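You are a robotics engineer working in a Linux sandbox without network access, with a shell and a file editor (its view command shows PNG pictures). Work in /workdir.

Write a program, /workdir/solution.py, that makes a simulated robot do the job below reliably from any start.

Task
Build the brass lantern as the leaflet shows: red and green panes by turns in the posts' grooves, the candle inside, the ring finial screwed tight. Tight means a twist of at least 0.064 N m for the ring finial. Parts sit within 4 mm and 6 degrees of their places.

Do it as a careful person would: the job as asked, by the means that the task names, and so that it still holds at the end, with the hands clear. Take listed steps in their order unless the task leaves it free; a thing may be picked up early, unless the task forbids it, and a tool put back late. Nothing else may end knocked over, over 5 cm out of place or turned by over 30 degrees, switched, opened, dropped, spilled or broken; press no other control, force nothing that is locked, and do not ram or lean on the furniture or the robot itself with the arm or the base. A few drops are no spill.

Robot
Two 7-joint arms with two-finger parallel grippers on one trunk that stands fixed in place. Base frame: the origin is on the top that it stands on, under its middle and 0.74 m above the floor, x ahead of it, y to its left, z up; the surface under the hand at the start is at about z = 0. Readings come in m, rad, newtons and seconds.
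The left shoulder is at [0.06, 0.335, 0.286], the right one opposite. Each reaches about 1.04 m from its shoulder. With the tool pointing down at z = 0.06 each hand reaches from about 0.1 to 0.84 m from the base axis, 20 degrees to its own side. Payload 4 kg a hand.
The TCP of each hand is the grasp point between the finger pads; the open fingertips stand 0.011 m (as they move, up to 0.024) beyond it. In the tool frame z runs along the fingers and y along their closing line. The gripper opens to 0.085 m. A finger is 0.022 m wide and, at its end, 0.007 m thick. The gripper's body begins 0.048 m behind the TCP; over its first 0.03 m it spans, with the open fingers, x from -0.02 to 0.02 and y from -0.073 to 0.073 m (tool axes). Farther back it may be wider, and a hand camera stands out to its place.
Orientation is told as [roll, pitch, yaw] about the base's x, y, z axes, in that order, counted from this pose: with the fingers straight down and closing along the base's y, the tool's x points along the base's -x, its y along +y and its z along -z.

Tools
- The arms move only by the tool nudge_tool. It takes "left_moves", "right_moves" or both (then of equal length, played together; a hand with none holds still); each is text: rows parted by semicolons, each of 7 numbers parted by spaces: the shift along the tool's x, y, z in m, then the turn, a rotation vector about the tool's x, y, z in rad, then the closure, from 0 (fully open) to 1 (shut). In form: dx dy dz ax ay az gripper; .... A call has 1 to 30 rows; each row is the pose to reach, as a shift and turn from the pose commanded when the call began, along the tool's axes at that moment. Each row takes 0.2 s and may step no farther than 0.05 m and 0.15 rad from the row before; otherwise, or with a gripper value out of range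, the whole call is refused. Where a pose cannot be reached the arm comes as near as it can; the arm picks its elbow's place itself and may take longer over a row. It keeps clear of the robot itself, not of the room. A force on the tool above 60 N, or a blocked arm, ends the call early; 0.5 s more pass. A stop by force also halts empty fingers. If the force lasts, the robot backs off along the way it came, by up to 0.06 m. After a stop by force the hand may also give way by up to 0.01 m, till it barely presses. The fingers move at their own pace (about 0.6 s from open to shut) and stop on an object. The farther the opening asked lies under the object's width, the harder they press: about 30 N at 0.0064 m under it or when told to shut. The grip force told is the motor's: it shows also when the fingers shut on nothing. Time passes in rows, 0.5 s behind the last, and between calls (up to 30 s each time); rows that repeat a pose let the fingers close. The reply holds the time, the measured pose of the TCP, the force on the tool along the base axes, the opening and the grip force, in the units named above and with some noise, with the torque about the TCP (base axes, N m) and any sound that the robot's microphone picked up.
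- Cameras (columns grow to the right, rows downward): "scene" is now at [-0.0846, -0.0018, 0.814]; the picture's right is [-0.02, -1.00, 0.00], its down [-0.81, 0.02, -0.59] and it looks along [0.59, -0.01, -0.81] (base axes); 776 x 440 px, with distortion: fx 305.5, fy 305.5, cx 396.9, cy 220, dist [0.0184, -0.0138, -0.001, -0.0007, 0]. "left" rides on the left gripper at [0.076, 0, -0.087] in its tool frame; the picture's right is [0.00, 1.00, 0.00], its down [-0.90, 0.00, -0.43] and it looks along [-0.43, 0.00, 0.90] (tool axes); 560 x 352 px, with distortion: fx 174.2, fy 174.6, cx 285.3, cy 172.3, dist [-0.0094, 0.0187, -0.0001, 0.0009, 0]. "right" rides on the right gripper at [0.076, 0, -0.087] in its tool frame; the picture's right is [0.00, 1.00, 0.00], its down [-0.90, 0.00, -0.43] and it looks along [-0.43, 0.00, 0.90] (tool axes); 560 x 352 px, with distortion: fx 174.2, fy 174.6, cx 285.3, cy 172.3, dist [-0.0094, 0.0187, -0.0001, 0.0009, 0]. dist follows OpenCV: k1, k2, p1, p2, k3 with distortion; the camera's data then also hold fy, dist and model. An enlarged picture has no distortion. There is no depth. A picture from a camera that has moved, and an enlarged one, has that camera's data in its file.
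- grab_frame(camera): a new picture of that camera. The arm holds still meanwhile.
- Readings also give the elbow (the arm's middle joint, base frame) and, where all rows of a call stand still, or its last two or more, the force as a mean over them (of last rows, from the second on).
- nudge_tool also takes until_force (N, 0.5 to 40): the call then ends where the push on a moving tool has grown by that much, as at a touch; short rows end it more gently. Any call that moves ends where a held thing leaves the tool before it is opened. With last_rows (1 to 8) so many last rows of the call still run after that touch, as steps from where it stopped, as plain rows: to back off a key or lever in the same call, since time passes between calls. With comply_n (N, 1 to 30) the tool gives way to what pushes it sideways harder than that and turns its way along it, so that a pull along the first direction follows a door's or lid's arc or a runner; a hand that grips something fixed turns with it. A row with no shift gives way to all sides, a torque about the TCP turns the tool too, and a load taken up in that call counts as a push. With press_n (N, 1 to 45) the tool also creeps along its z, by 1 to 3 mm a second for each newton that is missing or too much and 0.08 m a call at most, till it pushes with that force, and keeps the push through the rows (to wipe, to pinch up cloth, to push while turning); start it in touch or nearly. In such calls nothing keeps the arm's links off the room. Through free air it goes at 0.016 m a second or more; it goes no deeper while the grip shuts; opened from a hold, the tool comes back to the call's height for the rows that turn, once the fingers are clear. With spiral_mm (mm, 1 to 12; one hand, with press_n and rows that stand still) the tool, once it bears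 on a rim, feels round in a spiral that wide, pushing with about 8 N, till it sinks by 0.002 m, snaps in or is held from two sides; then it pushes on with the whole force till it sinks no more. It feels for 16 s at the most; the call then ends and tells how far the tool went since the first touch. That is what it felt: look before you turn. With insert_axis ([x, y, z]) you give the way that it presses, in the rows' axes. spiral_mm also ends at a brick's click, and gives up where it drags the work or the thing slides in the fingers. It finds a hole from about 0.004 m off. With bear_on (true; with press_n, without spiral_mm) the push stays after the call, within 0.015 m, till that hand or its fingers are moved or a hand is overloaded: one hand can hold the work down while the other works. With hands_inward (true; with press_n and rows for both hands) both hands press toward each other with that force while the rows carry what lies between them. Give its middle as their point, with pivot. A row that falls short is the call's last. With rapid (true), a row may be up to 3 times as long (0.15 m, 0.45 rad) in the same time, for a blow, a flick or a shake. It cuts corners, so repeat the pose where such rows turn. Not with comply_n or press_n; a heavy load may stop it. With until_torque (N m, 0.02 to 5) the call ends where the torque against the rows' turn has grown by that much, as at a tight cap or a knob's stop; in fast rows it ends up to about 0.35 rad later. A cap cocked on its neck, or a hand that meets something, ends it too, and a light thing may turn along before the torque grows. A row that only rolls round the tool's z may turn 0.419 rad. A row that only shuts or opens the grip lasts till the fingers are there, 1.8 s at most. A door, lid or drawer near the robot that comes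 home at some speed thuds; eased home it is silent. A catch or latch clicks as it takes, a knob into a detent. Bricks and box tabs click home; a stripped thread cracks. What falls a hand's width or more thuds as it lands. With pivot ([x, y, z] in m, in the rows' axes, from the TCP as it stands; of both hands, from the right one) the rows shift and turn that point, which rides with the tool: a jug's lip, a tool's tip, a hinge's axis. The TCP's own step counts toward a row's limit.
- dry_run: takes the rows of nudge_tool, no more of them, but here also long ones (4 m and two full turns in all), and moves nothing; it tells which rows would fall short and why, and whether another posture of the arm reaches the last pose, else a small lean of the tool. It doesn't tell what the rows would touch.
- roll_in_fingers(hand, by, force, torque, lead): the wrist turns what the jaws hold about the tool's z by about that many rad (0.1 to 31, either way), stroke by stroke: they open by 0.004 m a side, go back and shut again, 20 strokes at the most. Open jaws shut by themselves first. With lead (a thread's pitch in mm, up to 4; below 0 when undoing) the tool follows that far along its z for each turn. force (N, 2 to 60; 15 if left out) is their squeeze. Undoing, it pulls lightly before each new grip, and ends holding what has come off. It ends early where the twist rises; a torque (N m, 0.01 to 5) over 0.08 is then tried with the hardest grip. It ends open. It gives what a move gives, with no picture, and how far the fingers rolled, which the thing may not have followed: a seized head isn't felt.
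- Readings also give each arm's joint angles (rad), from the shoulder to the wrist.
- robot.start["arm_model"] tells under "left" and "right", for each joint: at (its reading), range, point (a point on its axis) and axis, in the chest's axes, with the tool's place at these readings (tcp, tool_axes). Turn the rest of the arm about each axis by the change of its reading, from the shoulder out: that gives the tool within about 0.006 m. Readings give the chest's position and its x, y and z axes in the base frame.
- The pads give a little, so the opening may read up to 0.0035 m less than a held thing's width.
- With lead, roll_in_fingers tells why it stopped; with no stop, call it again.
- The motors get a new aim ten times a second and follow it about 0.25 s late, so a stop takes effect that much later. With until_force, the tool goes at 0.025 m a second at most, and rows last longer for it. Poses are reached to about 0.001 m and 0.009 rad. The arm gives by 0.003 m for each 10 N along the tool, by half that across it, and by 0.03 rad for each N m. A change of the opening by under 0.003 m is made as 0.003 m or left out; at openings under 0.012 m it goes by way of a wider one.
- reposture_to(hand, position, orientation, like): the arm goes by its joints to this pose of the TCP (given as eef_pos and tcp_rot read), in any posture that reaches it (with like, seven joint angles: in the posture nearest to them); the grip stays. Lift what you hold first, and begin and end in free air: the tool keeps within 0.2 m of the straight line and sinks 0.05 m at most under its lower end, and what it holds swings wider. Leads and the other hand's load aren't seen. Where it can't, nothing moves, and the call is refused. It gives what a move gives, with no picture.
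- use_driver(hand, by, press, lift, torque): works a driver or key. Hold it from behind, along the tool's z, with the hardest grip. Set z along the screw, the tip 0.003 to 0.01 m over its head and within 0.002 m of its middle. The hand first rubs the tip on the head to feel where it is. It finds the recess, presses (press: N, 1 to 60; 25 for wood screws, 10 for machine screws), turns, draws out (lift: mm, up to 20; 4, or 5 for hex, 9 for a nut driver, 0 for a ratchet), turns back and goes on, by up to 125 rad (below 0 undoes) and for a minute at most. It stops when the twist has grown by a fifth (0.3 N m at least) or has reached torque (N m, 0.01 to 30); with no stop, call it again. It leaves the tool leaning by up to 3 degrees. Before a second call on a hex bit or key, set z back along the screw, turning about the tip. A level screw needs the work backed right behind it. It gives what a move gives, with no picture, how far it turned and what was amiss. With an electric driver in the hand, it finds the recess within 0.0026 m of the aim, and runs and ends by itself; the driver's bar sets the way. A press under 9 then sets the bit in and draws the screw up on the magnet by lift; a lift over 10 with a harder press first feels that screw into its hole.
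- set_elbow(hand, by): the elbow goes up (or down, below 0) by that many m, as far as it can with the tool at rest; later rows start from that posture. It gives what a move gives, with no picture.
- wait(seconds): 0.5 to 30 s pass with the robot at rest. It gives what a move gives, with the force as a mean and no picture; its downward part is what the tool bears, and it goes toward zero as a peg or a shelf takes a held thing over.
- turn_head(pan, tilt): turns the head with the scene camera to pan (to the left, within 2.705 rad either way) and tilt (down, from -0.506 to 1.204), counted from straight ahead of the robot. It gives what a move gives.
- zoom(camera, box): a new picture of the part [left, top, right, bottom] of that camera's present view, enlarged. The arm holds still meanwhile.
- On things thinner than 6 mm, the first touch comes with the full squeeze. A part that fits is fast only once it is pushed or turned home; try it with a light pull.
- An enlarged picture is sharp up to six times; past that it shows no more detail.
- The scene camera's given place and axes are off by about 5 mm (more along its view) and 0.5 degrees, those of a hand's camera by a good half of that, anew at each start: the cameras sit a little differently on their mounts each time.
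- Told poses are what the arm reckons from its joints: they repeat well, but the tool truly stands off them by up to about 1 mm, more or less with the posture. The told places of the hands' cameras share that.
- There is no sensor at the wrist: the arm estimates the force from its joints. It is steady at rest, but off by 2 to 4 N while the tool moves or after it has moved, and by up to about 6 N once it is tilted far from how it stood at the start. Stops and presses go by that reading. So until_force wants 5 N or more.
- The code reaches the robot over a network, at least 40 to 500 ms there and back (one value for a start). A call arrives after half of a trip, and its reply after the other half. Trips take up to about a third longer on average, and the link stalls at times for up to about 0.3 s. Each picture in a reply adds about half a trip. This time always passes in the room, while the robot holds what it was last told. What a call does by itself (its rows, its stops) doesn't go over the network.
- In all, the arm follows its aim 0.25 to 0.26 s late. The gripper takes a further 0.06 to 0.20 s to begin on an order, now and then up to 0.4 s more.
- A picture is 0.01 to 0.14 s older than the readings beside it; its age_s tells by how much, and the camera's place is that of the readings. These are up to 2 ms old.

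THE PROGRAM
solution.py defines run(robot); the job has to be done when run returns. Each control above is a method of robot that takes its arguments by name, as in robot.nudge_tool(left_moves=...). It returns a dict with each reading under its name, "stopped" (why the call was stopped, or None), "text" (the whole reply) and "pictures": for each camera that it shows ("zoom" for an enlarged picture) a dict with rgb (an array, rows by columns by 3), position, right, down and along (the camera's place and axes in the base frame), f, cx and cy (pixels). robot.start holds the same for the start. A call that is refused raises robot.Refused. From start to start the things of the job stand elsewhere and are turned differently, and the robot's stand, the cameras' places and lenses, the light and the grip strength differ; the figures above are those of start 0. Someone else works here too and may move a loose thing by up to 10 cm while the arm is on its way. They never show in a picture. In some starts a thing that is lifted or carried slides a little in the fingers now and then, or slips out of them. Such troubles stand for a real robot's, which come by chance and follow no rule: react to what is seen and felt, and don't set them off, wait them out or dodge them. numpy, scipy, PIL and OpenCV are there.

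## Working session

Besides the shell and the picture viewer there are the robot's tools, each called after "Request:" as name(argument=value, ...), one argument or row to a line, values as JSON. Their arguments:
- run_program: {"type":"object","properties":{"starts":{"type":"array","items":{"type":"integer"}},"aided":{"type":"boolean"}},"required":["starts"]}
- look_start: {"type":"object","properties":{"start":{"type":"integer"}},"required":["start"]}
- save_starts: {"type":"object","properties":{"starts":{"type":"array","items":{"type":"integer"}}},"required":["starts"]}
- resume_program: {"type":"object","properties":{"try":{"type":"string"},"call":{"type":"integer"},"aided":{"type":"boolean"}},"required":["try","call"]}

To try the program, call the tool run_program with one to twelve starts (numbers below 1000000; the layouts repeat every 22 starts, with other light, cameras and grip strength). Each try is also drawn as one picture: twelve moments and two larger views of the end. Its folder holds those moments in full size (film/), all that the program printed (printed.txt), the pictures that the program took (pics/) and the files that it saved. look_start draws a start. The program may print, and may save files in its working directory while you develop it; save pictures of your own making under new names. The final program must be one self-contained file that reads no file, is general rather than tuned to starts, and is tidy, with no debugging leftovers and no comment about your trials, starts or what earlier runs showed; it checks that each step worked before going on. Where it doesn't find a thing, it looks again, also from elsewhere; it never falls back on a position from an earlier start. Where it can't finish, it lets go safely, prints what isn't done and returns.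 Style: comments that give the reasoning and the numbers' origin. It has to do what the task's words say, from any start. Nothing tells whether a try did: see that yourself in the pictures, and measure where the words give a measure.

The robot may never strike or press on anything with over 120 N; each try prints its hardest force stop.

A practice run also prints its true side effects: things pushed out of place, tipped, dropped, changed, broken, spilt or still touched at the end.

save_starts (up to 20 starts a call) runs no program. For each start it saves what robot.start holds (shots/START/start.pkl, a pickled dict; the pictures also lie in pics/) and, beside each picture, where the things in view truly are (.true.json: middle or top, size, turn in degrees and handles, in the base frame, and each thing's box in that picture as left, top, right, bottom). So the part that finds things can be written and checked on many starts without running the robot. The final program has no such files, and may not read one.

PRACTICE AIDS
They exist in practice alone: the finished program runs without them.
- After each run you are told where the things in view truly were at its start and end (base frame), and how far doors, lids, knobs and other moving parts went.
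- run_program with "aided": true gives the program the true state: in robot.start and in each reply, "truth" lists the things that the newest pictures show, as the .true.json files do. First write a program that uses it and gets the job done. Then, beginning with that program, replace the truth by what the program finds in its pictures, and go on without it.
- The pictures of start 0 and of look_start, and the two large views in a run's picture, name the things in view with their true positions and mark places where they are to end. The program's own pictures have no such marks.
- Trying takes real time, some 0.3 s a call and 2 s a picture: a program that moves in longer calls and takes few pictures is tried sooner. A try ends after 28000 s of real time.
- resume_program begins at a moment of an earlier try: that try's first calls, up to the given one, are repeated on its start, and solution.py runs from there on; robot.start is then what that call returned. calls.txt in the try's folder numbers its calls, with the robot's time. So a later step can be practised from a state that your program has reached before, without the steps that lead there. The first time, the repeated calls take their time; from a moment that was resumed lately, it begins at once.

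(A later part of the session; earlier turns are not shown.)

```bash
cd /workdir && sed -n 1,420p dev/src/e_job.py
```

```text
# ------------------------------------------------------------------------------------- parts

def spun(poses, period, step):
    return [turn(angle) @ T for T in poses for angle in np.arange(0, period - 1e-6, step)]


def turned(T, pivot, rotations):
    """The pose turned about a point by each of the rotation vectors."""
    return [pose(pivot, rotation) @ pose(-pivot) @ T for rotation in rotations]


def lying(radius, middle):
    """On its side, with its top toward +x and its own x upward."""
    return pose((0, 0, radius), (0, PI / 2, 0)) @ lift(-middle) @ turn(PI)


def lies(T):
    return tilt_of(T) > 1


def from_above(height, count, x=0.0, first=0.0):
    return [tool((x, 0, height), first + k * 2 * PI / count) for k in range(count)]


class Part:
    """A kind of part: how to spot it and how to take it.

    `rests` pairs the shapes to search for with the poses in which it comes, `falls` with those in
    which it may lie after a fall. The fingers, open by `opening`, take it from above at one of
    the `grasps`, where it is `width` wide. It enters its seat by `depth`. One that lies on its
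    side is taken at its `waist`, so far from its foot, where it is `girth` wide.
    """

    def __init__(self, shape, rests, falls=(), grasps=(), width=0, opening=OPEN, depth=0, waist=0, girth=0):
        self.shape, self.name, self.rests, self.falls = shape, shape.name, list(rests), list(falls)
        self.grasps, self.width, self.opening, self.depth = grasps, width, opening, depth
        self.waist, self.girth = waist, girth or width
        self.racked = shape.top[2] > 0.09  # posts and panes cannot stand by themselves

    def face_up(self, T):
        """A lying part's pose, rolled to have its x upward like `lying`; a pane goes by its faces."""
        rolls = (-PI / 2, PI / 2) if self.shape.colour in PANES else np.arange(360) * PI / 180
        return max((T @ turn(roll) for roll in rolls), key=lambda U: U[2, 0])

    def side_grasp(self, angle):
        """For the part as `lying` has it: the tool at that angle to its axis, the camera toward its top.

        The fingertips' lowest corner stays 1.5 mm above what a round part lies on.
        """
        beyond = (self.width / 2 - 0.0015 - 0.011 * abs(np.cos(angle))) / np.sin(angle)
        return tool((0, 0, self.waist), 0, (0, angle, 0)) @ lift(beyond - finger_reach(self.girth))


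# Loose parts lie on the table or on a tray 8 mm high, or lean on a tray's edge; so the search is 4 mm up.
HALFWAY = lift(0.004)
BASE_PART = Part(BASE, [(BASE, spun([lift(0)], SIXTH, PI / 45))])
CUP_PART = Part(CUP, [(CUP, [HALFWAY] + spun([pose((0, 0, 0.006), (0.35, 0, 0))], 2 * PI, PI / 4))],
                [(CUP, spun([HALFWAY @ lying(0.015, 0.014)], 2 * PI, PI / 9))],
                from_above(0.036, 24), width=0.030, opening=0.052, depth=0.008, waist=0.017)
CANDLE_PART = Part(CANDLE, [(draw_top("candle", "wax", ring(10.5, 61.5), 0), [HALFWAY]),
                            (CANDLE, spun([HALFWAY @ lying(0.0105, 0.03)], PI, PI / 18))], [],
                   from_above(0.064, 24), width=0.021, opening=0.042, depth=0.0223, waist=0.04)
# A post lies on its inner side, on a groove or on a flank.
POST_FALLS = [HALFWAY @ lying(height, 0.06) @ turn(roll)
              for height, roll in ((0.0096, 0), (0.0112, 1.05), (0.0112, -1.05), (0.0063, 2.47), (0.0063, -2.47))]
POST_PART = Part(POST, [(POST, spun([lift(0.009)], 2 * PI, PI / 9))], [(POST, spun(POST_FALLS, 2 * PI, PI / 24))],
                 from_above(0.117, 2, -0.0016, PI / 2), width=0.0156, opening=0.034, depth=0.013,
                 waist=0.045, girth=0.02)
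PANE_PARTS = [Part(shape, [(draw_pane(colour, False), spun([lift(0.008)], PI, PI / 24))],
                   [(draw_pane(colour, False), spun([HALFWAY @ lying(0.0015, 0.05) @ turn(PI / 2)], PI, PI / 30))],
                   from_above(0.105, 2), width=0.0032, opening=0.020, depth=0.104, waist=0.035, girth=0.05)
              for colour, shape in PANES.items()]
CROWN_PART = Part(CROWN, [(CROWN, spun([HALFWAY], SIXTH, PI / 45))], [],
                  from_above(0.029, 6), width=0.080, depth=0.010)
ROOF_PART = Part(ROOF, [(ROOF, spun([HALFWAY], SIXTH, PI / 30))], [],
                 from_above(0.083, 6), width=0.0225, opening=0.042, depth=0.0133)
FINIAL_PART = Part(FINIAL, [(draw_finial(True), spun([HALFWAY], PI, PI / 8) + spun(
    [HALFWAY @ lying(0.0139, 0.02) @ turn(roll) for roll in (0, -1, 1)], 2 * PI, PI / 9))], [],
                   from_above(0.035, 24), width=0.0278, opening=0.050, depth=0.012, waist=0.02)

GOOD = 0.38  # a fit on the right thing scores 0.45 to 0.9, one on chance edges about 0.3
HOVER = 0.015  # a held part waits so far over its seat, in case it has slid down in the fingers
SLANT = np.radians(65)  # a lying part is stood up with the tool 25 degrees off upright, then 25 off level

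# How far a thing may be from where it is thought to be: three shifts, then three turns.
FIXED = (1e-5,) * 6
ON_TABLE = (0.005, 0.005, 0.0002, 0.002, 0.002, 0.03)
IN_RACK = (0.01, 0.01, 0.0005, 0.01, 0.01, 0.2)
LOOSE = (0.01, 0.01, 0.005, 0.2, 0.2, 0.2)
IN_SEAT = (0.002, 0.002, 0.001, 0.02, 0.02, 0.05)
HELD_FAST = (0.0005, 0.0008, 0.0005, 0.005, 0.005, 0.01)
HELD_SLID = (0.004, 0.001, 0.004, 0.01, 0.04, 0.02)


class Piece:
    """A place in the lantern: the part for it, its seat on the base, and the pieces that form the seat."""

    def __init__(self, part, seat, bearers=()):
        self.part, self.shape, self.seat, self.bearers = part, part.shape, seat, bearers
        self.T = seat  # where it was last seen, on the base
        self.done = False


def leaflet():
    """The pieces in the leaflet's order. The sockets lie 62 mm from the base's middle."""
    cup = Piece(CUP_PART, lift(0.012))
    candle = Piece(CANDLE_PART, lift(0.018), [cup])
    posts = [Piece(POST_PART, turn(k * SIXTH) @ pose((0.062, 0, 0.013))) for k in range(6)]
    between = pose((0.062 * np.cos(PI / 6), 0, 0.026)) @ turn(PI / 2)
    panes = [Piece(PANE_PARTS[k % 2], turn((k + 0.5) * SIXTH) @ between, [posts[k], posts[(k + 1) % 6]])
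             for k in range(6)]
    crown = Piece(CROWN_PART, lift(0.120), posts)
    roof = Piece(ROOF_PART, lift(0.134), [crown])
    return [cup, candle, *posts, *panes, crown, roof, Piece(FINIAL_PART, lift(0.208), [roof])]


# --------------------------------------------------------------------------------------- job

class Job:
    def __init__(self, robot):
        self.robot = robot
        self.hands = self.left, self.right = Hand(robot, "left"), Hand(robot, "right")
        self.busy = self.right
        self.pieces = leaflet()
        self.base = {}      # by hand, since the two arms' reckonings differ by 2 to 3 mm
        self.loose = {piece.part: [] for piece in self.pieces}  # where each part's pieces were last seen
        self.lost_at = {}   # by part: the y near which to look for it first
        self.rejected = []  # (part, place) of finds that a closer look did not bear out
        self.holders = []   # where the posts stood
        self.home = {}      # by part: an empty place in its rack

    # ---- the hands

    def use(self, hand):
        """One hand works at a time; the other waits at its side of the table."""
        if hand is not self.busy:
            self.park(self.busy)
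        self.busy = hand
        return hand

    @staticmethod
    def park(hand):
        hand.travel(tool((0.45, 0.45 * hand.side, 0.33), PI), OPEN)

    def lantern(self, hand, without=None):
        """What is built so far as (shape, pose) in that hand's reckoning, the base first."""
        base = self.base[hand]
        return [(BASE, base)] + [(piece.shape, base @ piece.T) for piece in self.pieces
                                 if piece.done and piece is not without]

    def things(self, hand):
        return self.lantern(hand) + [(part.shape, T) for part, poses in self.loose.items() for T in poses]

    def obstacles(self, hand):
        things = self.things(hand) + [(HOLDER, T) for T in self.holders]
        return np.vstack([apply(T, np.vstack([shape.points[::3], shape.corners])) for shape, T in things])

    @staticmethod
    def cost(hand, T, opening, obstacles):
        """The strain of a pose, and 0.1 more for each mm that it comes nearer than 12 mm to other things."""
        own = apply(inv(T), obstacles)
        room = min(WRIST.clearance(own) - 0.008, draw_fingers(round(opening / MM)).clearance(own))
        return hand.strain(T) + 100 * max(0.012 - room, 0)

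    # ---- finding

    def survey(self, x, y):
        """Two pictures of the table round that place from 13 cm apart; gives them and the places in them."""
        hand = self.busy
        corners = [(x + dx, y + dy, 0.02) for dx in (-0.215, 0.2) for dy in (-0.22, 0.22)]
        views = []
        for dx, dy in sorted(((0.02, -0.06), (-0.03, 0.06)), key=lambda d: abs(y + d[1] - hand.T[1, 3])):
            hand.travel(hand.drawn_in(tool((x + dx, y + dy, 0.33), PI)))
            views.append(hand.look(corners, 0))
        return views, grid((0.2, 0.24), 0.003) + (x, y, 0)

    def spot(self, views, shifts, part, rests, count):
        """The likeliest poses of a part in a survey's pictures, `count` of them at most."""
        def middle(T):
            return apply(T, part.shape.middle)

        finds = [(score - 0.1 * sum(other is part and norm(middle(T) - place) < 0.03 for other, place in self.rejected), T)
                 for shape, poses in rests
                 for score, T in search(views, shape, poses, shifts, 0.003, 12 * count, coloured=True)]
        kept = []
        for score, T in sorted(finds, key=lambda f: -f[0]):
            if score > 0.42 and all(norm(middle(T) - middle(U)) > 0.025 for _, U in kept):
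                kept.append((score, T))
        note("survey", part.name, [(round(float(s), 2), show(T)) for s, T in kept[:count + 1]])
        return [T for _, T in kept[:count]]

    def find_parts(self, x, y, parts, fallen=False):
        """Surveys round that place and notes where the parts are; what is known is left out of the search."""
        hand = self.use(self.left if y > 0 else self.right)
        views, shifts = self.survey(x, y)
        for part in parts:
            self.loose[part] = []
            for view, (shape, T) in product(views, self.things(hand)):
                view.ignore(shape, T)
            count = sum(piece.part is part and not piece.done for piece in self.pieces)
            self.loose[part] = self.spot(views, shifts, part, part.rests + part.falls * fallen, count)
            self.lost_at[part] = y
            for T in self.loose[part]: mark(views, part.shape, T)

    def look_for(self, part):
        """Looks where the part was lost, then to either side of that, then nearer to the robot."""
        y = np.clip(self.lost_at[part], -0.35, 0.35)
        side = np.sign(y)
        for x, y in ((0.55, y), (0.55, y - 0.2 * side), (0.55, y + 0.15 * side), (0.38, 0.38 * side),
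                     (0.55, y - 0.5 * side), (0.38, -0.38 * side)):
            self.find_parts(x, y, [part], fallen=True)
            if self.loose[part]:
                return
        raise Trouble(f"no {part.name} is to be seen")

    def find_base(self):
        """The base's rough pose, turned as it was before if it has been seen before."""
        for y in (0.0, 0.15 * self.busy.side, -0.1 * self.busy.side):
            views, shifts = self.survey(0.55, y)
            for T in self.spot(views, shifts, BASE_PART, BASE_PART.rests, 1):
                return alike(BASE, T, self.base.get(self.busy, T))
        raise Trouble("the base is not to be seen")

    def calibrate(self, hand, rough):
        """Finds how the hand's camera truly sits, and the base, from pictures all round the base."""
        views, seen = [], []
        for shift, yaw in (((0, 0.1 * hand.side, 0.2), PI), ((0, -0.1 * hand.side, 0.2), PI), ((0, 0, 0.09), 1.4 * PI),
                           ((0, 0, 0.09), PI), ((0, 0, 0.09), 0.6 * PI), ((0.03, 0, 0.15), 0.12 * PI)):
            (hand.go if views else hand.travel)(hand.drawn_in(tool(rough[:3, 3] + shift, yaw * hand.side)))
            view = hand.look(apply(rough, BASE.corners))
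            score, T = locate([view], BASE, rough, turned(rough, rough[:3, 3], np.outer(np.arange(-2, 3), 0.02 * UP)),
                              grid(0.015, 0.0015), (0.01, 0.01, 0.01, 0.01, 0.01, 0.05))
            note("cal", round(score, 2), show(T))
            if score < GOOD:
                raise Trouble("the base is not where it was seen")
            views.append(view)
            seen.append(inv(view.T) @ T)
        # The unknowns are the base's pose and the camera's, which the brief puts within 3 mm and 0.3 degrees.
        sigma = np.array([0.01, 0.01, 0.00002, 0.002, 0.002, 0.05] + [0.005] * 3 + [0.008] * 3)
        marks = hexagon(0.055, 0.02)

        def model(x, view):
            return inv(view.told @ pose(x[6:9], x[9:])) @ rough @ pose(x[:3], x[3:6])

        def misses(z):
            return np.concatenate([2 * (view.pixels(apply(model(z * sigma, view), marks))
                                        - view.pixels(apply(T, marks))).ravel() for view, T in zip(views, seen)] + [z])

        x = least_squares(misses, np.zeros(12), loss="soft_l1").x * sigma
        x, score = fit(views, BASE, model, sigma, (0.4, 0.3, 0.3), x)
        note("calibrated", hand.name, round(score, 2), (x * 1000).round(1), show(rough @ pose(x[:3], x[3:6])))
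        if score < GOOD:
            raise Trouble("the pictures of the base do not agree")
        hand.fix, self.base[hand] = pose(x[6:9], x[9:]), rough @ pose(x[:3], x[3:6])

    @staticmethod
    def settle(views, part, T, reach=0.006):
        """The best fit near a pose, as (score, pose); a lying part is also tried end for end."""
        shape, middle = part.shape, apply(T, part.shape.middle)
        turns = np.outer(np.linspace(-0.2, 0.2, 9), UP)
        if lies(T):
            poses = turned(T, middle, np.vstack([turns, turns + PI * UP]))
        else:
            poses = turned(T, middle, turns if shape.period else grid(0.2, 0.2))
        sigma = IN_RACK if part.racked and not lies(T) and len(views) == 1 else LOOSE
        if len(views) > 1:
            poses = [lift(h) @ U for U in poses for h in (-0.004, 0, 0.004)]
        finds = search(views, shape, poses, grid(reach, 0.0015), 0.0015)
        return max((refine(views, shape, U, sigma) for _, U in finds), key=lambda f: f[0])

    def believe(self, view, part, T):
        """Makes sure that the picture shows the part's edges and its colour at that pose."""
        score, _ = refine([view], part.shape, T, FIXED, (0.4,))
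        outline = view.pixels(view.edges(part.shape, inv(view.T) @ T)[1])
        note("believe", part.name, round(score, 2), "tint", view.tinted(part.shape.colour, outline).mean().round(2), show(T), T[:3, 2].round(2))
        mark([view], part.shape, T)
        if score < GOOD or view.tinted(part.shape.colour, outline).mean() < 0.3:
            self.rejected.append((part, apply(T, part.shape.middle)))
            raise Trouble(f"the {part.name} is not where it was seen")

    def recognise(self, hand, part, T, yaw):
        """A closer picture from beside a loose part tells how it lies; gives its pose and the view."""
        place = apply(T, part.shape.middle) * (1, 1, 0)
        high = tool(place + 0.19 * UP, yaw)
        sides = [high @ pose(shift) for shift in ((-0.08, 0, 0), (-0.03, 0.09, 0), (-0.03, -0.09, 0))]
        hand.travel(min(sides, key=lambda U: max(norm(hand.stretch(U)), 0.67)), part.opening)
        view = hand.look(apply(T, part.shape.corners), 0.03)
        finds = [find for shape, poses in part.falls + part.rests * (not part.racked) for flat in (False, True)
                 for find in search([view], shape, [U for U in poses if lies(U) == flat],
                                    grid(0.024, 0.003) + place, 0.003, 2, coloured=True)]
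        _, T = max((self.settle([view], part, U) for _, U in finds), key=lambda f: f[0], default=(0, T))
        self.believe(view, part, T)
        return T, view

    def measure(self, hand, part, T, yaw, views):
        """Goes close over the part and adds a last picture to the views; gives the part's pose."""
        shape = part.shape
        top = apply(T, shape.middle) + (0.02 + 0.05 * part.racked) * UP if lies(T) else apply(T, shape.top)
        over = tool(top + 0.045 * UP, yaw)
        if views:
            hand.go(lift(max(hand.T[2, 3] - over[2, 3], 0)) @ over, over)
        else:
            hand.travel(over, part.opening)
        view = hand.look(apply(T, shape.corners), 0.015)
        _, T = self.settle(views + [view], part, T, 0.006 if views else 0.012)
        # The last picture must bear it out alone, since the part may just have been moved.
        self.believe(view, part, T)
        return T

    def study(self, hand, part, T):
        """Two close pictures of a part that may lie on its side, from a side with room; gives its pose."""
        obstacles, place = self.obstacles(hand), apply(T, part.shape.middle) + 0.06 * UP
        yaw = min(np.arange(12) * PI / 6, key=lambda yaw: self.cost(hand, tool(place, yaw), part.opening, obstacles))
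        T, view = self.recognise(hand, part, T, yaw)
        return self.measure(hand, part, T, yaw, [view])

    # ---- taking

    @staticmethod
    def shut(hand, part, T, width, play=0.002):
        """Grips the part at T and checks the grip by its width, which the soft pads make up to 3.5 mm less."""
        opening = hand.opening
        hand.grip(0)
        note("gripped", hand.width, show(hand.T))
        if not max(width - 0.0015 - play, 0.0015) < hand.width < width + play:
            hand.grip(opening)
            raise Trouble(f"the fingers missed the {part.name}")
        hand.load = Load(part, inv(hand.T) @ T, hand.width, T)

    def take(self, hand, part, T, grasp):
        """Goes down over the part by feel and grips it; the fingers centre it as the grasp has it."""
        aim = T @ grasp
        hand.go(aim @ lift(-0.03))
        if hand.feel(aim[:3, 3] - hand.T[:3, 3], pace=0.005) and norm((aim - hand.T)[:3, 3]) > 0.004:
            raise Trouble(f"the fingers met something on their way to the {part.name}")
        self.shut(hand, part, T, part.width)
        hand.load.held = inv(grasp)

    def stand_up(self, hand, part, T):
        """Moves a short round part that lies on its side to a free place on the tray; gives its new pose.

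        The tool takes it leaning and sets it on its foot leaning the other way. Where the arm
        cannot lean like that, it first lays the part down again, turned to a better side.
        """
        obstacles, T = self.obstacles(hand), part.face_up(T)
        middle = np.mean([holder[:3, 3] for holder in self.holders], 0)
        # The tray's top reaches 0.16 m behind the posts' middle and 0.18 m to its right.
        spots = [middle * (1, 1, 0) + (x, y, 0.008) for x in (0.02, 0.08, 0.11) for y in (-0.14, -0.1, -0.05, 0)]
        spots = [spot for spot in spots if norm((obstacles - spot)[:, :2], axis=1).min() > 0.035]

        def cost(pose_of_part, grasp):
            return self.cost(hand, pose_of_part @ grasp, part.opening, obstacles)

        slanted, square = part.side_grasp(SLANT), part.side_grasp(PI / 2)
        stands = [pose(spot) @ turn(heading) for spot in spots for heading in np.arange(16) * PI / 8]
        plans = sorted(((cost(T, slanted) + cost(U, slanted), slanted, U) for U in stands), key=lambda p: p[0])[:3]
        lays = sorted(((cost(U, slanted), U) for U in (S @ lying(part.width / 2, part.waist) for S in stands)),
                      key=lambda p: p[0])[:8]
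        # Laying it down first counts 2, as much as a bump: it is the way out, not the rule.
        plans += sorted(((2 + later + cost(T, grasp) + cost(U, grasp), grasp, U)
                         for later, U in lays for grasp in (square, square @ turn(PI))), key=lambda p: p[0])[:3]
        for price, grasp, goal in sorted(plans, key=lambda p: p[0]):
            note("plan", round(price, 2), grasp is slanted, show(goal))
            if hand.reaches(T @ grasp, goal @ grasp):
                break
        else:
            raise Trouble(f"the {part.name} lies out of reach")
        hand.go(lift(0.1) @ hand.T, lift(0.13) @ T @ grasp @ lift(-0.03))
        self.take(hand, part, T, grasp)
        return self.set_down(hand, goal, 0.012)

    @staticmethod
    def set_down(hand, T, height):
        """Lowers the load from that height onto a place by feel and lets go; gives the load's pose."""
        part, held = hand.load.part, hand.load.held
        hand.travel(lift(height) @ T @ inv(held))
        hand.feel(-(height + 0.012) * UP, pace=0.002)
        T = hand.T @ held
        note("set down", show(T))
        hand.grip(max(part.opening, hand.width + 0.012) if part.racked else part.opening)
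        hand.go(hand.T @ lift(-0.04))
        return T

    def raise_up(self, hand, part, T):
        """Stands a short part up if it lies, and makes sure of that; gives its pose."""
        for _ in range(4):
            T = self.study(hand, part, T)
            if not lies(T):
                return T
            T = self.stand_up(hand, part, T)
        raise Trouble(f"the {part.name} does not stand up")

    def hand_over(self, giver, piece, T):
        """One hand takes a fallen post or pane across its waist and holds it upright for the other."""
        part, taker = piece.part, self.left if giver is self.right else self.right
        fallen = self.study(giver, part, T)
        T = part.face_up(fallen)
        # The camera faces the foot: it will hang underneath, out of the other hand's way.
        grasp = tool((0, 0, part.waist), 0, (0, PI / 2, 0)) @ turn(PI) @ lift(0.003 - finger_reach(part.girth))
        # There the giver's camera passes 2 cm over the posts, and its tool points at the taker.
        for heading in (0.5, 0.62, 0.38):
            upright = pose((0.47, -0.08 * giver.side, 0.215)) @ turn(heading * PI * giver.side)
            if giver.reaches(T @ grasp, upright @ grasp):
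                break
        else:
            raise Trouble(f"the {part.name} lies out of reach")
        giver.opening = part.girth + 0.012 + 0.008 * (part is POST_PART)
        above = T @ grasp @ lift(-0.03)
        giver.go(lift(max(giver.T[2, 3] - above[2, 3], 0.03)) @ above, above)
        # A pane is only 3 mm thick, so the fingertips find the table by touch, then leave room to close.
        if giver.feel(0.04 * giver.T[:3, 2]):
            giver.go(giver.T @ lift(0.0012 + finger_reach(giver.opening) - finger_reach(part.girth)))
        self.shut(giver, part, fallen, part.girth, 0.005)
        giver.travel(upright @ inv(T) @ giver.T)

        # A post rolls in the grip, so the taker first looks which way it faces.
        T = giver.T @ giver.load.held
        taker.travel(tool(apply(T, part.shape.top) + 0.05 * UP, -PI / 2 * giver.side), part.opening)
        view = taker.look(apply(T, part.shape.corners), 0.015)
```

```bash
cd /workdir && sed -n '421,$p' dev/src/e_job.py
```

```text
        rolls = turned(T, T[:3, 3], np.outer(np.arange(0, part.shape.period, PI / 24), UP))
        _, T = locate([view], part.shape, T, rolls, grid(0.009, 0.0015), (0.01, 0.01, 0.002, 0.03, 0.03, 10))
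        self.believe(view, part, T)
        grasp = self.choose_grasp(taker, piece, T)
        T = alike(part.shape, self.measure(taker, part, T, split(T @ grasp)[1], [view]), T)
        self.take(taker, part, T, grasp)
        taker.load.source = self.home[part]
        giver.grip(part.girth + 0.02)
        giver.go(giver.T @ lift(-0.05), lift(0.03) @ giver.T @ lift(-0.2))
        self.use(taker)

    def over_seat(self, hand, piece, held, T=None):
        """The tool's pose that has the part wait over its seat, turned the way that is easiest from T."""
        # Crown and roof would hide their seats, so they wait beside them, with the camera over the middle.
        aside = {CROWN_PART: 0.085, ROOF_PART: 0.085}.get(piece.part, 0.012 * (piece.part in PANE_PARTS))
        above = lift(piece.part.depth + HOVER) @ self.seat_for(hand, piece)
        ways = [above @ turn(angle) @ inv(held) @ pose((-aside, 0, 0))
                for angle in np.arange(0, 2 * PI - 0.01, piece.shape.period or PI / 6)]
        start = hand.winding(hand.T if T is None else T)[1]
        return min(ways, key=lambda U: hand.strain(U) + 0.05 * abs(hand.winding(U)[1] - start))

    def choose_grasp(self, hand, piece, T):
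        """The grasp with most room at the part and least strain both there and at the seat."""
        obstacles, grasps = self.obstacles(hand), piece.part.grasps
        here = [self.cost(hand, T @ grasp, piece.part.opening, obstacles)
                + 0.02 * abs(hand.winding(T @ grasp)[1] - hand.winding(hand.T)[1]) for grasp in grasps]
        return grasps[min(np.argsort(here)[:4],
                          key=lambda k: here[k] + hand.strain(self.over_seat(hand, piece, inv(grasps[k]), T @ grasps[k])))]

    def assign(self, piece):
        """Chooses the hand and the loose piece for a place; gives both.

        The hand at work goes on while it has reach to spare. What has fallen comes last.
        """
        part = piece.part

        def demand(hand, T):
            over_part = tool(apply(T, part.shape.middle) * (1, 1, 0) + part.shape.top + 0.055 * UP, 0)
            over_seat = lift(part.depth + HOVER) @ self.base[hand] @ piece.seat @ part.grasps[0]
            fetch, put = (norm(hand.stretch(U)) for U in (over_part, over_seat))
            return 1 + fetch if lies(T) else max(fetch, put, 0.705) + 0.02 * fetch + 0.001 * (hand is not self.busy)

        hand, k = min(product(self.hands, range(len(self.loose[part]))),
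                      key=lambda c: demand(c[0], self.loose[part][c[1]]))
        return hand, self.loose[part].pop(k)

    def pick(self, piece):
        """Ends with a piece for that place hanging upright from the busy hand."""
        part = piece.part
        if not self.loose[part]:
            self.look_for(part)
        hand, T = self.assign(piece)
        self.use(hand)
        if part.racked and lies(T):
            return self.hand_over(hand, piece, T)
        views = []
        if not part.racked:
            if lies(T):
                T = self.raise_up(hand, part, T)
            T, view = self.recognise(hand, part, T, split(T @ self.choose_grasp(hand, piece, T))[1])
            if lies(T):
                self.loose[part] = [T]
                raise Trouble(f"the {part.name} lies on its side")
            views = [view]
        self.home.setdefault(part, T)
        grasp = self.choose_grasp(hand, piece, T)
        self.home[part] = T = alike(part.shape, self.measure(hand, part, T, split(T @ grasp)[1], views), T)
        self.take(hand, part, T, grasp)

    # ---- putting in

    @staticmethod
    def see_held(load, view):
        """Measures the load's pose in the fingers, where it may have slid or swung about the pads."""
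        shape, T, pads = load.part.shape, view.tool @ load.held, view.tool @ lift(0.014)
        fast = refine([view], shape, T, HELD_FAST, frame=pads)
        swung = turned(T, pads[:3, 3], np.outer(np.linspace(-0.15, 0.15, 13), pads[:3, 1]))
        slid = locate([view], shape, T, swung, grid((0.008, 0.012), 0.0015, pads[:3, [0, 2]].T), HELD_SLID, pads)
        for score, U in (fast, slid): D = inv(pads) @ U @ inv(T) @ pads; note("held", round(score, 2), (D[:3, 3] * 1000).round(1), np.degrees(rotation_of(D)).round(1))
        # The freer fit always gains a little by chance; it must gain more than that.
        score, T = slid if slid[0] > fast[0] + 0.06 else fast
        mark([view], shape, T)
        if score > GOOD:
            load.held = inv(view.tool) @ T

    def see(self, hand, view, piece=None):
        """Measures a built piece, or else the base, anew; gives the fit's score, or None if it is hidden."""
        shape, T = (piece.shape, self.base[hand] @ piece.T) if piece else (BASE, self.base[hand])
        others, view.blockers = view.blockers, []
        in_full = len(view.edges(shape, inv(view.T) @ T)[0])
        view.blockers = others + self.lantern(hand, piece)[piece is None:]
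        score = None
        if len(view.edges(shape, inv(view.T) @ T)[0]) > max(0.4 * in_full, 40):
            poses = turned(T, T[:3, 3], np.outer((-0.03, 0, 0.03) if shape.period else (0,), UP))
            score, U = locate([view], shape, T, poses, grid(0.005, 0.0015), IN_SEAT if piece else ON_TABLE)
            mark([view], shape, U)
            note("see", shape.name, round(score, 2), "top", ((apply(U, shape.top) - apply(T, shape.top)) * 1000).round(1), np.degrees(rotation_of(inv(T) @ U)).round(1))
            if score > GOOD and piece:
                piece.T = inv(self.base[hand]) @ U
            elif score > GOOD:
                self.base[hand] = U
        view.blockers = others
        return score

    def seat_for(self, hand, piece):
        """The seat in the hand's reckoning, moved by as much as the tops of the pieces that form it."""
        shifts = [apply(bearer.T, bearer.shape.top) - apply(bearer.seat, bearer.shape.top) for bearer in piece.bearers]
        return self.base[hand] @ pose(np.mean(shifts or [np.zeros(3)], 0) * (1, 1, 0)) @ piece.seat

    def hover(self, hand, piece):
        """Brings the load close over its seat and looks at both; gives the tool's pose that seats it."""
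        load, aim = hand.load, self.over_seat(hand, piece, hand.load.held)
        if norm((aim - hand.T)[:2, 3]) > 0.1:
            hand.travel(aim)
        else:
            hand.go(lift(max(aim[2, 3] - hand.T[2, 3], 0)) @ hand.T, aim)
        marks = [apply(self.base[hand] @ bearer.T, bearer.shape.corners) for bearer in piece.bearers]
        marks = marks or [apply(self.base[hand], BASE.corners)]
        view = hand.look(np.vstack(marks + [apply(hand.T @ load.held, piece.shape.corners)]), 0.008)
        self.see_held(load, view)
        view.blockers.append((piece.shape, view.tool @ load.held))
        for bearer in piece.bearers:
            self.see(hand, view, bearer)
        if not piece.bearers and (self.see(hand, view) or 0) < GOOD:
            raise Mishap("the base is not where it was")
        return alike(piece.shape, self.seat_for(hand, piece), view.tool @ load.held) @ inv(load.held)

    def insert(self, hand, piece):
        """Lowers the load into its seat by feel; after a miss it looks again, and then also feels round."""
        part = piece.part
        # Halfway in, a part falls the rest of the way; the finial goes only as far as its thread.
        home = part.depth - 0.003 if part is FINIAL_PART else min(part.depth / 2, 0.008)
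        for attempt in range(3):
            goal = self.hover(hand, piece)
            hand.go(lift(hand.T[2, 3] - goal[2, 3]) @ goal, lift(part.depth + 0.006) @ goal)
            for feels_round in (False, True):
                if feels_round:
                    hand.send([np.eye(4)] * 3, press_n=8, spiral_mm=3)
                hand.feel((goal[2, 3] - 0.008 - hand.T[2, 3]) * UP, 7)
                short = hand.T[2, 3] - goal[2, 3]
                note("put", part.name, feels_round, ((hand.T - goal)[:3, 3] * 1000).round(1))
                if short < home:
                    piece.T = inv(self.base[hand]) @ goal @ hand.load.held
                    return
                # Feeling round with a pane in their grooves would lever the posts out.
                if part in PANE_PARTS or (attempt == 0 and short > part.depth - 0.001):
                    break
        raise Mishap(f"the {part.name} does not go into its seat")

    def screw(self, hand):
        dump(self, "screw")
        hand.load = None
        for _ in range(4):
            reply = hand.read(self.robot.roll_in_fingers(hand=hand.name, by=4 * PI, force=15, torque=0.1, lead=1.0))
            hand.opening = hand.width
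            hand.look(apply(hand.T, [(0, 0, -0.02), (0, 0, 0.25)]), 0.06)
            if reply["stopped"] or reply["fingers rolled"] < 12:
                break

    def is_seated(self, hand, piece):
        """Looks at a piece from close above, if need be from two more sides; tells whether it is there."""
        T = self.base[hand] @ piece.T
        yaw = split(hand.T)[1]
        for extra in (0, 1, -1):
            over = hand.drawn_in(tool(apply(T, piece.shape.top) + 0.055 * UP, yaw + extra))
            if norm((over - hand.T)[:2, 3]) > 0.03:
                hand.travel(over)
            else:
                hand.go(lift(max(over[2, 3] - hand.T[2, 3], 0)) @ hand.T, over)
            if (self.see(hand, hand.look(apply(T, piece.shape.corners)), piece) or 0) > 0.45:
                return True
        return False

    def place(self, piece):
        """Fetches a part, seats it, lets go and checks it."""
        dump(self, piece.part)
        self.pick(piece)
        hand = self.busy
        self.insert(hand, piece)
        if piece.part is FINIAL_PART:
            self.screw(hand)
        hand.grip(piece.part.opening)
        piece.done = self.is_seated(hand, piece)
        if not piece.done:
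            raise Mishap(f"the {piece.part.name} is not in its seat")

    # ---- the whole job

    def let_go(self):
        """Puts back whatever the hands hold, and draws them back from what they were at."""
        for hand in sorted(self.hands, key=lambda hand: bool(hand.load)):
            if hand.load:
                self.use(hand)
                part = hand.load.part
                self.loose[part].append(self.set_down(hand, hand.load.source, 0.035 if part.racked else 0.012))
            elif hand is self.busy or abs(hand.T[1, 3]) < 0.35:
                hand.go(hand.T @ lift(-0.04))
                if hand is not self.busy:
                    self.park(hand)

    def inspect(self, current):
        """After a mishap: is the base where it was, is all still in its seat, has the part fallen into its own?"""
        hand = self.busy
        over = hand.drawn_in(tool(self.base[hand][:3, 3] + (-0.06, 0, hand.skyline + 0.1), PI))
        hand.travel(over, OPEN)
        view = hand.look(apply(self.base[hand], np.vstack([BASE.corners, BASE.corners + 0.12 * UP])))
        if hand.skyline > 0.14:
            return  # the crown hides and holds what is under it
        if (self.see(hand, view) or 0) < GOOD:
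            self.base = dict.fromkeys(self.hands, self.find_base())
            return
        scores = {piece: self.see(hand, view, piece) or 0 for piece in self.pieces if piece.done or piece is current}
        for piece, score in scores.items():
            if score < 0.55 or not piece.done:
                piece.done = self.is_seated(hand, piece)

    def begin(self):
        """Turns the hands so that their cameras look back over the table, and finds everything."""
        for hand in self.hands:
            hand.go(lift(max(0.36 - hand.T[2, 3], 0)) @ hand.T)
            hand.read(self.robot.reposture_to(hand=hand.name, position=[0.5, 0.38 * hand.side, 0.36],
                                              orientation=[0, 0, PI], like=[0, 0.4, 0, 1.3, 0, 1.4, 0]))
        self.busy = self.left
        self.calibrate(self.left, self.find_base())
        self.base[self.right] = self.base[self.left]
        self.find_parts(0.55, 0.26, [CROWN_PART, *PANE_PARTS])
        self.calibrate(self.use(self.right), self.base[self.left])
        self.find_parts(0.55, -0.33, [POST_PART, ROOF_PART, CANDLE_PART, CUP_PART, FINIAL_PART])
        self.holders = list(self.loose[POST_PART])
        # The far sockets come first, while the left hand still has posts within its reach.
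        self.pieces[2:8] = sorted(self.pieces[2:8], key=lambda post: -norm(self.right.stretch(self.base[self.right] @ post.seat)))

    def secure_finial(self):
        """The finial lies on its side and could roll off the table, so it is stood up before all else."""
        if self.loose[FINIAL_PART]:
            self.loose[FINIAL_PART] = [self.raise_up(self.right, FINIAL_PART, self.loose[FINIAL_PART].pop())]

    def build(self):
        troubles = 0
        for step in (self.secure_finial,):
            try:
                step()
            except Trouble as trouble:
                note("TROUBLE", trouble)
                self.let_go()
        self.carry_on()

    def carry_on(self):
        troubles = 0
        while troubles < 8 and (piece := next((piece for piece in self.pieces if not piece.done), None)):
            try:
                self.place(piece)
            except Trouble as trouble:
                troubles += 1
                print(trouble)
                note("TROUBLE", trouble)
                self.lost_at[piece.part] = self.busy.T[1, 3]
                self.let_go()
                if isinstance(trouble, Mishap):
                    self.inspect(piece)
            for hand in self.hands:
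                hand.skyline = max([0.13] + [apply(piece.seat, piece.shape.top)[2] for piece in self.pieces if piece.done])
        self.park(self.busy)


def run(robot):
    job = Job(robot)
    job.begin()
    job.build()
```

Request:
run_program(
  starts=[3,17,6,1],
  aided=true,
)

```text
start 3: the program ran to its end; ended at 741 s after 336 calls; force stops 0; side effects: none; picture: runs/018_start3/film.png
truly, at the start (base frame, m): lantern base middle [0.453, -0.001, 0.013], turned 2.0 degrees; grooved post middle [0.45, -0.26, 0.067], turned 0.0 degrees; grooved post middle [0.45, -0.207, 0.067], turned 0.0 degrees; grooved post middle [0.45, -0.154, 0.067], turned 0.0 degrees; grooved post middle [0.506, -0.26, 0.067], turned 0.0 degrees; grooved post middle [0.506, -0.207, 0.067], turned 0.0 degrees; grooved post middle [0.506, -0.154, 0.067], turned 0.0 degrees; red pane middle [0.62, 0.201, 0.058], turned 91.0 degrees; green pane middle [0.55, 0.201, 0.058], turned 91.0 degrees; red pane middle [0.585, 0.201, 0.058], turned 91.0 degrees; green pane middle [0.48, 0.2, 0.058], turned 91.0 degrees; red pane middle [0.445, 0.2, 0.058], turned 91.0 degrees; green pane middle [0.515, 0.2, 0.058], turned 91.0 degrees; candle cup middle [0.677, -0.402, 0.014], turned -135.0 degrees; lantern candle middle [0.626, -0.302, 0.039], turned -27.0 degrees; lantern crown middle [0.591, 0.383, 0.021], turned 43.0 degrees
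truly, at the end (base frame, m): lantern base middle [0.453, -0.002, 0.013], turned 1.0 degrees; grooved post middle [0.482, 0.05, 0.072], turned 60.0 degrees; grooved post middle [0.512, -0.002, 0.072], turned -1.0 degrees; grooved post middle [0.423, 0.049, 0.072], turned 122.0 degrees; grooved post middle [0.482, -0.053, 0.072], turned -61.0 degrees; grooved post middle [0.395, -0.004, 0.072], turned -179.0 degrees; grooved post middle [0.422, -0.052, 0.072], turned -120.0 degrees; red pane middle [0.452, -0.054, 0.076], turned 179.0 degrees; green pane middle [0.498, -0.028, 0.076], turned 59.0 degrees; red pane middle [0.408, 0.023, 0.076], turned 63.0 degrees; green pane middle [0.453, 0.051, 0.076], turned -179.0 degrees; red pane middle [0.498, 0.024, 0.076], turned 120.0 degrees; green pane middle [0.519, 0.197, 0.058], turned 90.0 degrees; candle cup middle [0.453, -0.002, 0.026], turned -133.0 degrees; lantern candle middle [0.454, -0.003, 0.049], turned -29.0 degrees; lantern crown middle [0.453, -0.001, 0.134], turned -7.0 degrees
the green pane does not go into its seat
the fingers missed the green pane
the roof is not where it was seen

start 17: the program ran to its end; ended at 672 s after 353 calls; force stops 0; side effects: none; picture: runs/018_start17/film.png
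truly, at the start (base frame, m): lantern base middle [0.49, -0.096, 0.013], turned -122.0 degrees; grooved post middle [0.45, -0.36, 0.067], turned 0.0 degrees; grooved post middle [0.45, -0.307, 0.067], turned 0.0 degrees; grooved post middle [0.45, -0.254, 0.067], turned 0.0 degrees; grooved post middle [0.506, -0.36, 0.067], turned 0.0 degrees; grooved post middle [0.506, -0.307, 0.067], turned 0.0 degrees; grooved post middle [0.506, -0.254, 0.067], turned 0.0 degrees; red pane middle [0.614, 0.096, 0.058], turned 86.0 degrees; green pane middle [0.544, 0.1, 0.058], turned 86.0 degrees; red pane middle [0.579, 0.098, 0.058], turned 86.0 degrees; green pane middle [0.474, 0.104, 0.058], turned 86.0 degrees; red pane middle [0.439, 0.107, 0.058], turned 86.0 degrees; green pane middle [0.509, 0.102, 0.058], turned 86.0 degrees; candle cup middle [0.438, -0.505, 0.018], turned -49.0 degrees; lantern candle middle [0.621, -0.39, 0.039], turned 111.0 degrees; lantern crown middle [0.553, 0.323, 0.021], turned 69.0 degrees
truly, at the end (base frame, m): lantern base middle [0.49, -0.096, 0.013], turned -122.0 degrees; grooved post middle [0.55, -0.098, 0.071], turned -2.0 degrees; grooved post middle [0.522, -0.045, 0.071], turned 58.0 degrees; grooved post middle [0.458, -0.147, 0.071], turned -121.0 degrees; grooved post middle [0.462, -0.043, 0.071], turned 118.0 degrees; grooved post middle [0.518, -0.149, 0.071], turned -63.0 degrees; grooved post middle [0.43, -0.094, 0.071], turned 177.0 degrees; red pane middle [0.487, -0.149, 0.076], turned 178.0 degrees; green pane middle [0.542, 0.103, 0.058], turned 86.0 degrees; red pane middle [0.445, -0.067, 0.076], turned 56.0 degrees; green pane middle [0.492, -0.043, 0.076], turned 178.0 degrees; red pane middle [0.434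, 0.108, 0.058], turned 86.0 degrees; green pane middle [0.443, -0.121, 0.076], turned 117.0 degrees; candle cup middle [0.49, -0.096, 0.026], turned -19.0 degrees; lantern candle middle [0.49, -0.096, 0.049], turned 138.0 degrees; lantern crown middle [0.553, 0.323, 0.021], turned 69.0 degrees
the post is not where it was seen
the post is not where it was seen
the post is not where it was seen
the red pane does not go into its seat
the fingers missed the red pane
the green pane does not go into its seat
the green pane is not where it was seen
the green pane does not go into its seat

start 6: the program ran to its end; ended at 814 s after 362 calls; force stops 0; side effects: none; picture: runs/018_start6/film.png
truly, at the start (base frame, m): lantern base middle [0.576, 0.072, 0.013], turned -168.0 degrees; grooved post middle [0.451, -0.21, 0.067], turned 0.0 degrees; grooved post middle [0.45, -0.157, 0.067], turned 0.0 degrees; grooved post middle [0.45, -0.104, 0.067], turned 0.0 degrees; grooved post middle [0.507, -0.21, 0.067], turned 0.0 degrees; grooved post middle [0.506, -0.157, 0.067], turned 0.0 degrees; grooved post middle [0.506, -0.104, 0.067], turned 0.0 degrees; red pane middle [0.613, 0.236, 0.058], turned 88.0 degrees; green pane middle [0.543, 0.239, 0.058], turned 88.0 degrees; red pane middle [0.578, 0.238, 0.058], turned 88.0 degrees; green pane middle [0.473, 0.241, 0.058], turned 88.0 degrees; red pane middle [0.438, 0.242, 0.058], turned 88.0 degrees; green pane middle [0.508, 0.24, 0.058], turned 88.0 degrees; candle cup middle [0.633, -0.28, 0.022], turned -152.0 degrees; lantern candle middle [0.572, -0.202, 0.039], turned -143.0 degrees; lantern crown middle [0.627, 0.391, 0.022], turned -140.0 degrees
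truly, at the end (base frame, m): lantern base middle [0.576, 0.072, 0.013], turned -168.0 degrees; grooved post middle [0.616, 0.027, 0.071], turned -49.0 degrees; grooved post middle [0.595, 0.127, 0.072], turned 74.0 degrees; grooved post middle [0.635, 0.084, 0.072], turned 11.0 degrees; grooved post middle [0.537, 0.113, 0.072], turned 132.0 degrees; grooved post middle [0.558, 0.016, 0.072], turned -109.0 degrees; grooved post middle [0.519, 0.061, 0.072], turned -168.0 degrees; red pane middle [0.587, 0.02, 0.076], turned -169.0 degrees; green pane middle [0.626, 0.055, 0.076], turned 72.0 degrees; red pane middle [0.579, 0.237, 0.058], turned 88.0 degrees; green pane middle [0.566, 0.122, 0.076], turned -166.0 degrees; red pane middle [0.616, 0.106, 0.076], turned 132.0 degrees; green pane middle [0.537, 0.038, 0.076], turned 130.0 degrees; candle cup middle [0.576, 0.072, 0.026], turned -139.0 degrees; lantern candle middle [0.576, 0.072, 0.049], turned -131.0 degrees; lantern crown middle [0.578, 0.072, 0.134], turned -175.0 degrees
the red pane does not go into its seat
the fingers missed the red pane
the finial lies on its side

start 1: the program ran to its end; ended at 716 s after 340 calls; force stops 0; side effects: none; picture: runs/018_start1/film.png
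truly, at the start (base frame, m): lantern base middle [0.544, -0.047, 0.013], turned -153.0 degrees; grooved post middle [0.451, -0.31, 0.067], turned 0.0 degrees; grooved post middle [0.451, -0.257, 0.067], turned 0.0 degrees; grooved post middle [0.451, -0.204, 0.067], turned 0.0 degrees; grooved post middle [0.507, -0.31, 0.067], turned 0.0 degrees; grooved post middle [0.507, -0.257, 0.067], turned 0.0 degrees; grooved post middle [0.507, -0.204, 0.067], turned 0.0 degrees; red pane middle [0.604, 0.124, 0.058], turned 76.0 degrees; green pane middle [0.536, 0.14, 0.058], turned 76.0 degrees; red pane middle [0.57, 0.132, 0.058], turned 76.0 degrees; green pane middle [0.468, 0.157, 0.058], turned 76.0 degrees; red pane middle [0.434, 0.165, 0.058], turned 76.0 degrees; green pane middle [0.502, 0.149, 0.058], turned 76.0 degrees; candle cup middle [0.678, -0.426, 0.014], turned 152.0 degrees; lantern candle middle [0.611, -0.289, 0.039], turned 56.0 degrees; lantern crown middle [0.588, 0.345, 0.022], turned 177.0 degrees
truly, at the end (base frame, m): lantern base middle [0.544, -0.047, 0.013], turned -153.0 degrees; grooved post middle [0.598, -0.021, 0.071], turned 27.0 degrees; grooved post middle [0.548, 0.012, 0.071], turned 87.0 degrees; grooved post middle [0.594, -0.08, 0.071], turned -33.0 degrees; grooved post middle [0.491, -0.075, 0.071], turned -154.0 degrees; grooved post middle [0.494, -0.014, 0.071], turned 147.0 degrees; grooved post middle [0.541, -0.107, 0.071], turned -94.0 degrees; red pane middle [0.567, -0.096, 0.076], turned -153.0 degrees; green pane middle [0.585, 0.131, 0.024], turned 77.0 degrees; red pane middle [0.491, -0.043, 0.076], turned 87.0 degrees; green pane middle [0.521, 0.0, 0.076], turned 27.0 degrees; red pane middle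 [0.573, -0.003, 0.076], turned 147.0 degrees; green pane middle [0.515, -0.092, 0.076], turned 147.0 degrees; candle cup middle [0.545, -0.047, 0.026], turned 178.0 degrees; lantern candle middle [0.545, -0.046, 0.049], turned 82.0 degrees; lantern crown middle [0.588, 0.347, 0.022], turned 178.0 degrees
the post is not where it was seen
the red pane is not where it was seen
the green pane does not go into its seat
the green pane is not where it was seen
the fingers missed the green pane
the fingers missed the green pane
the fingers missed the green pane
the fingers missed the green pane
```

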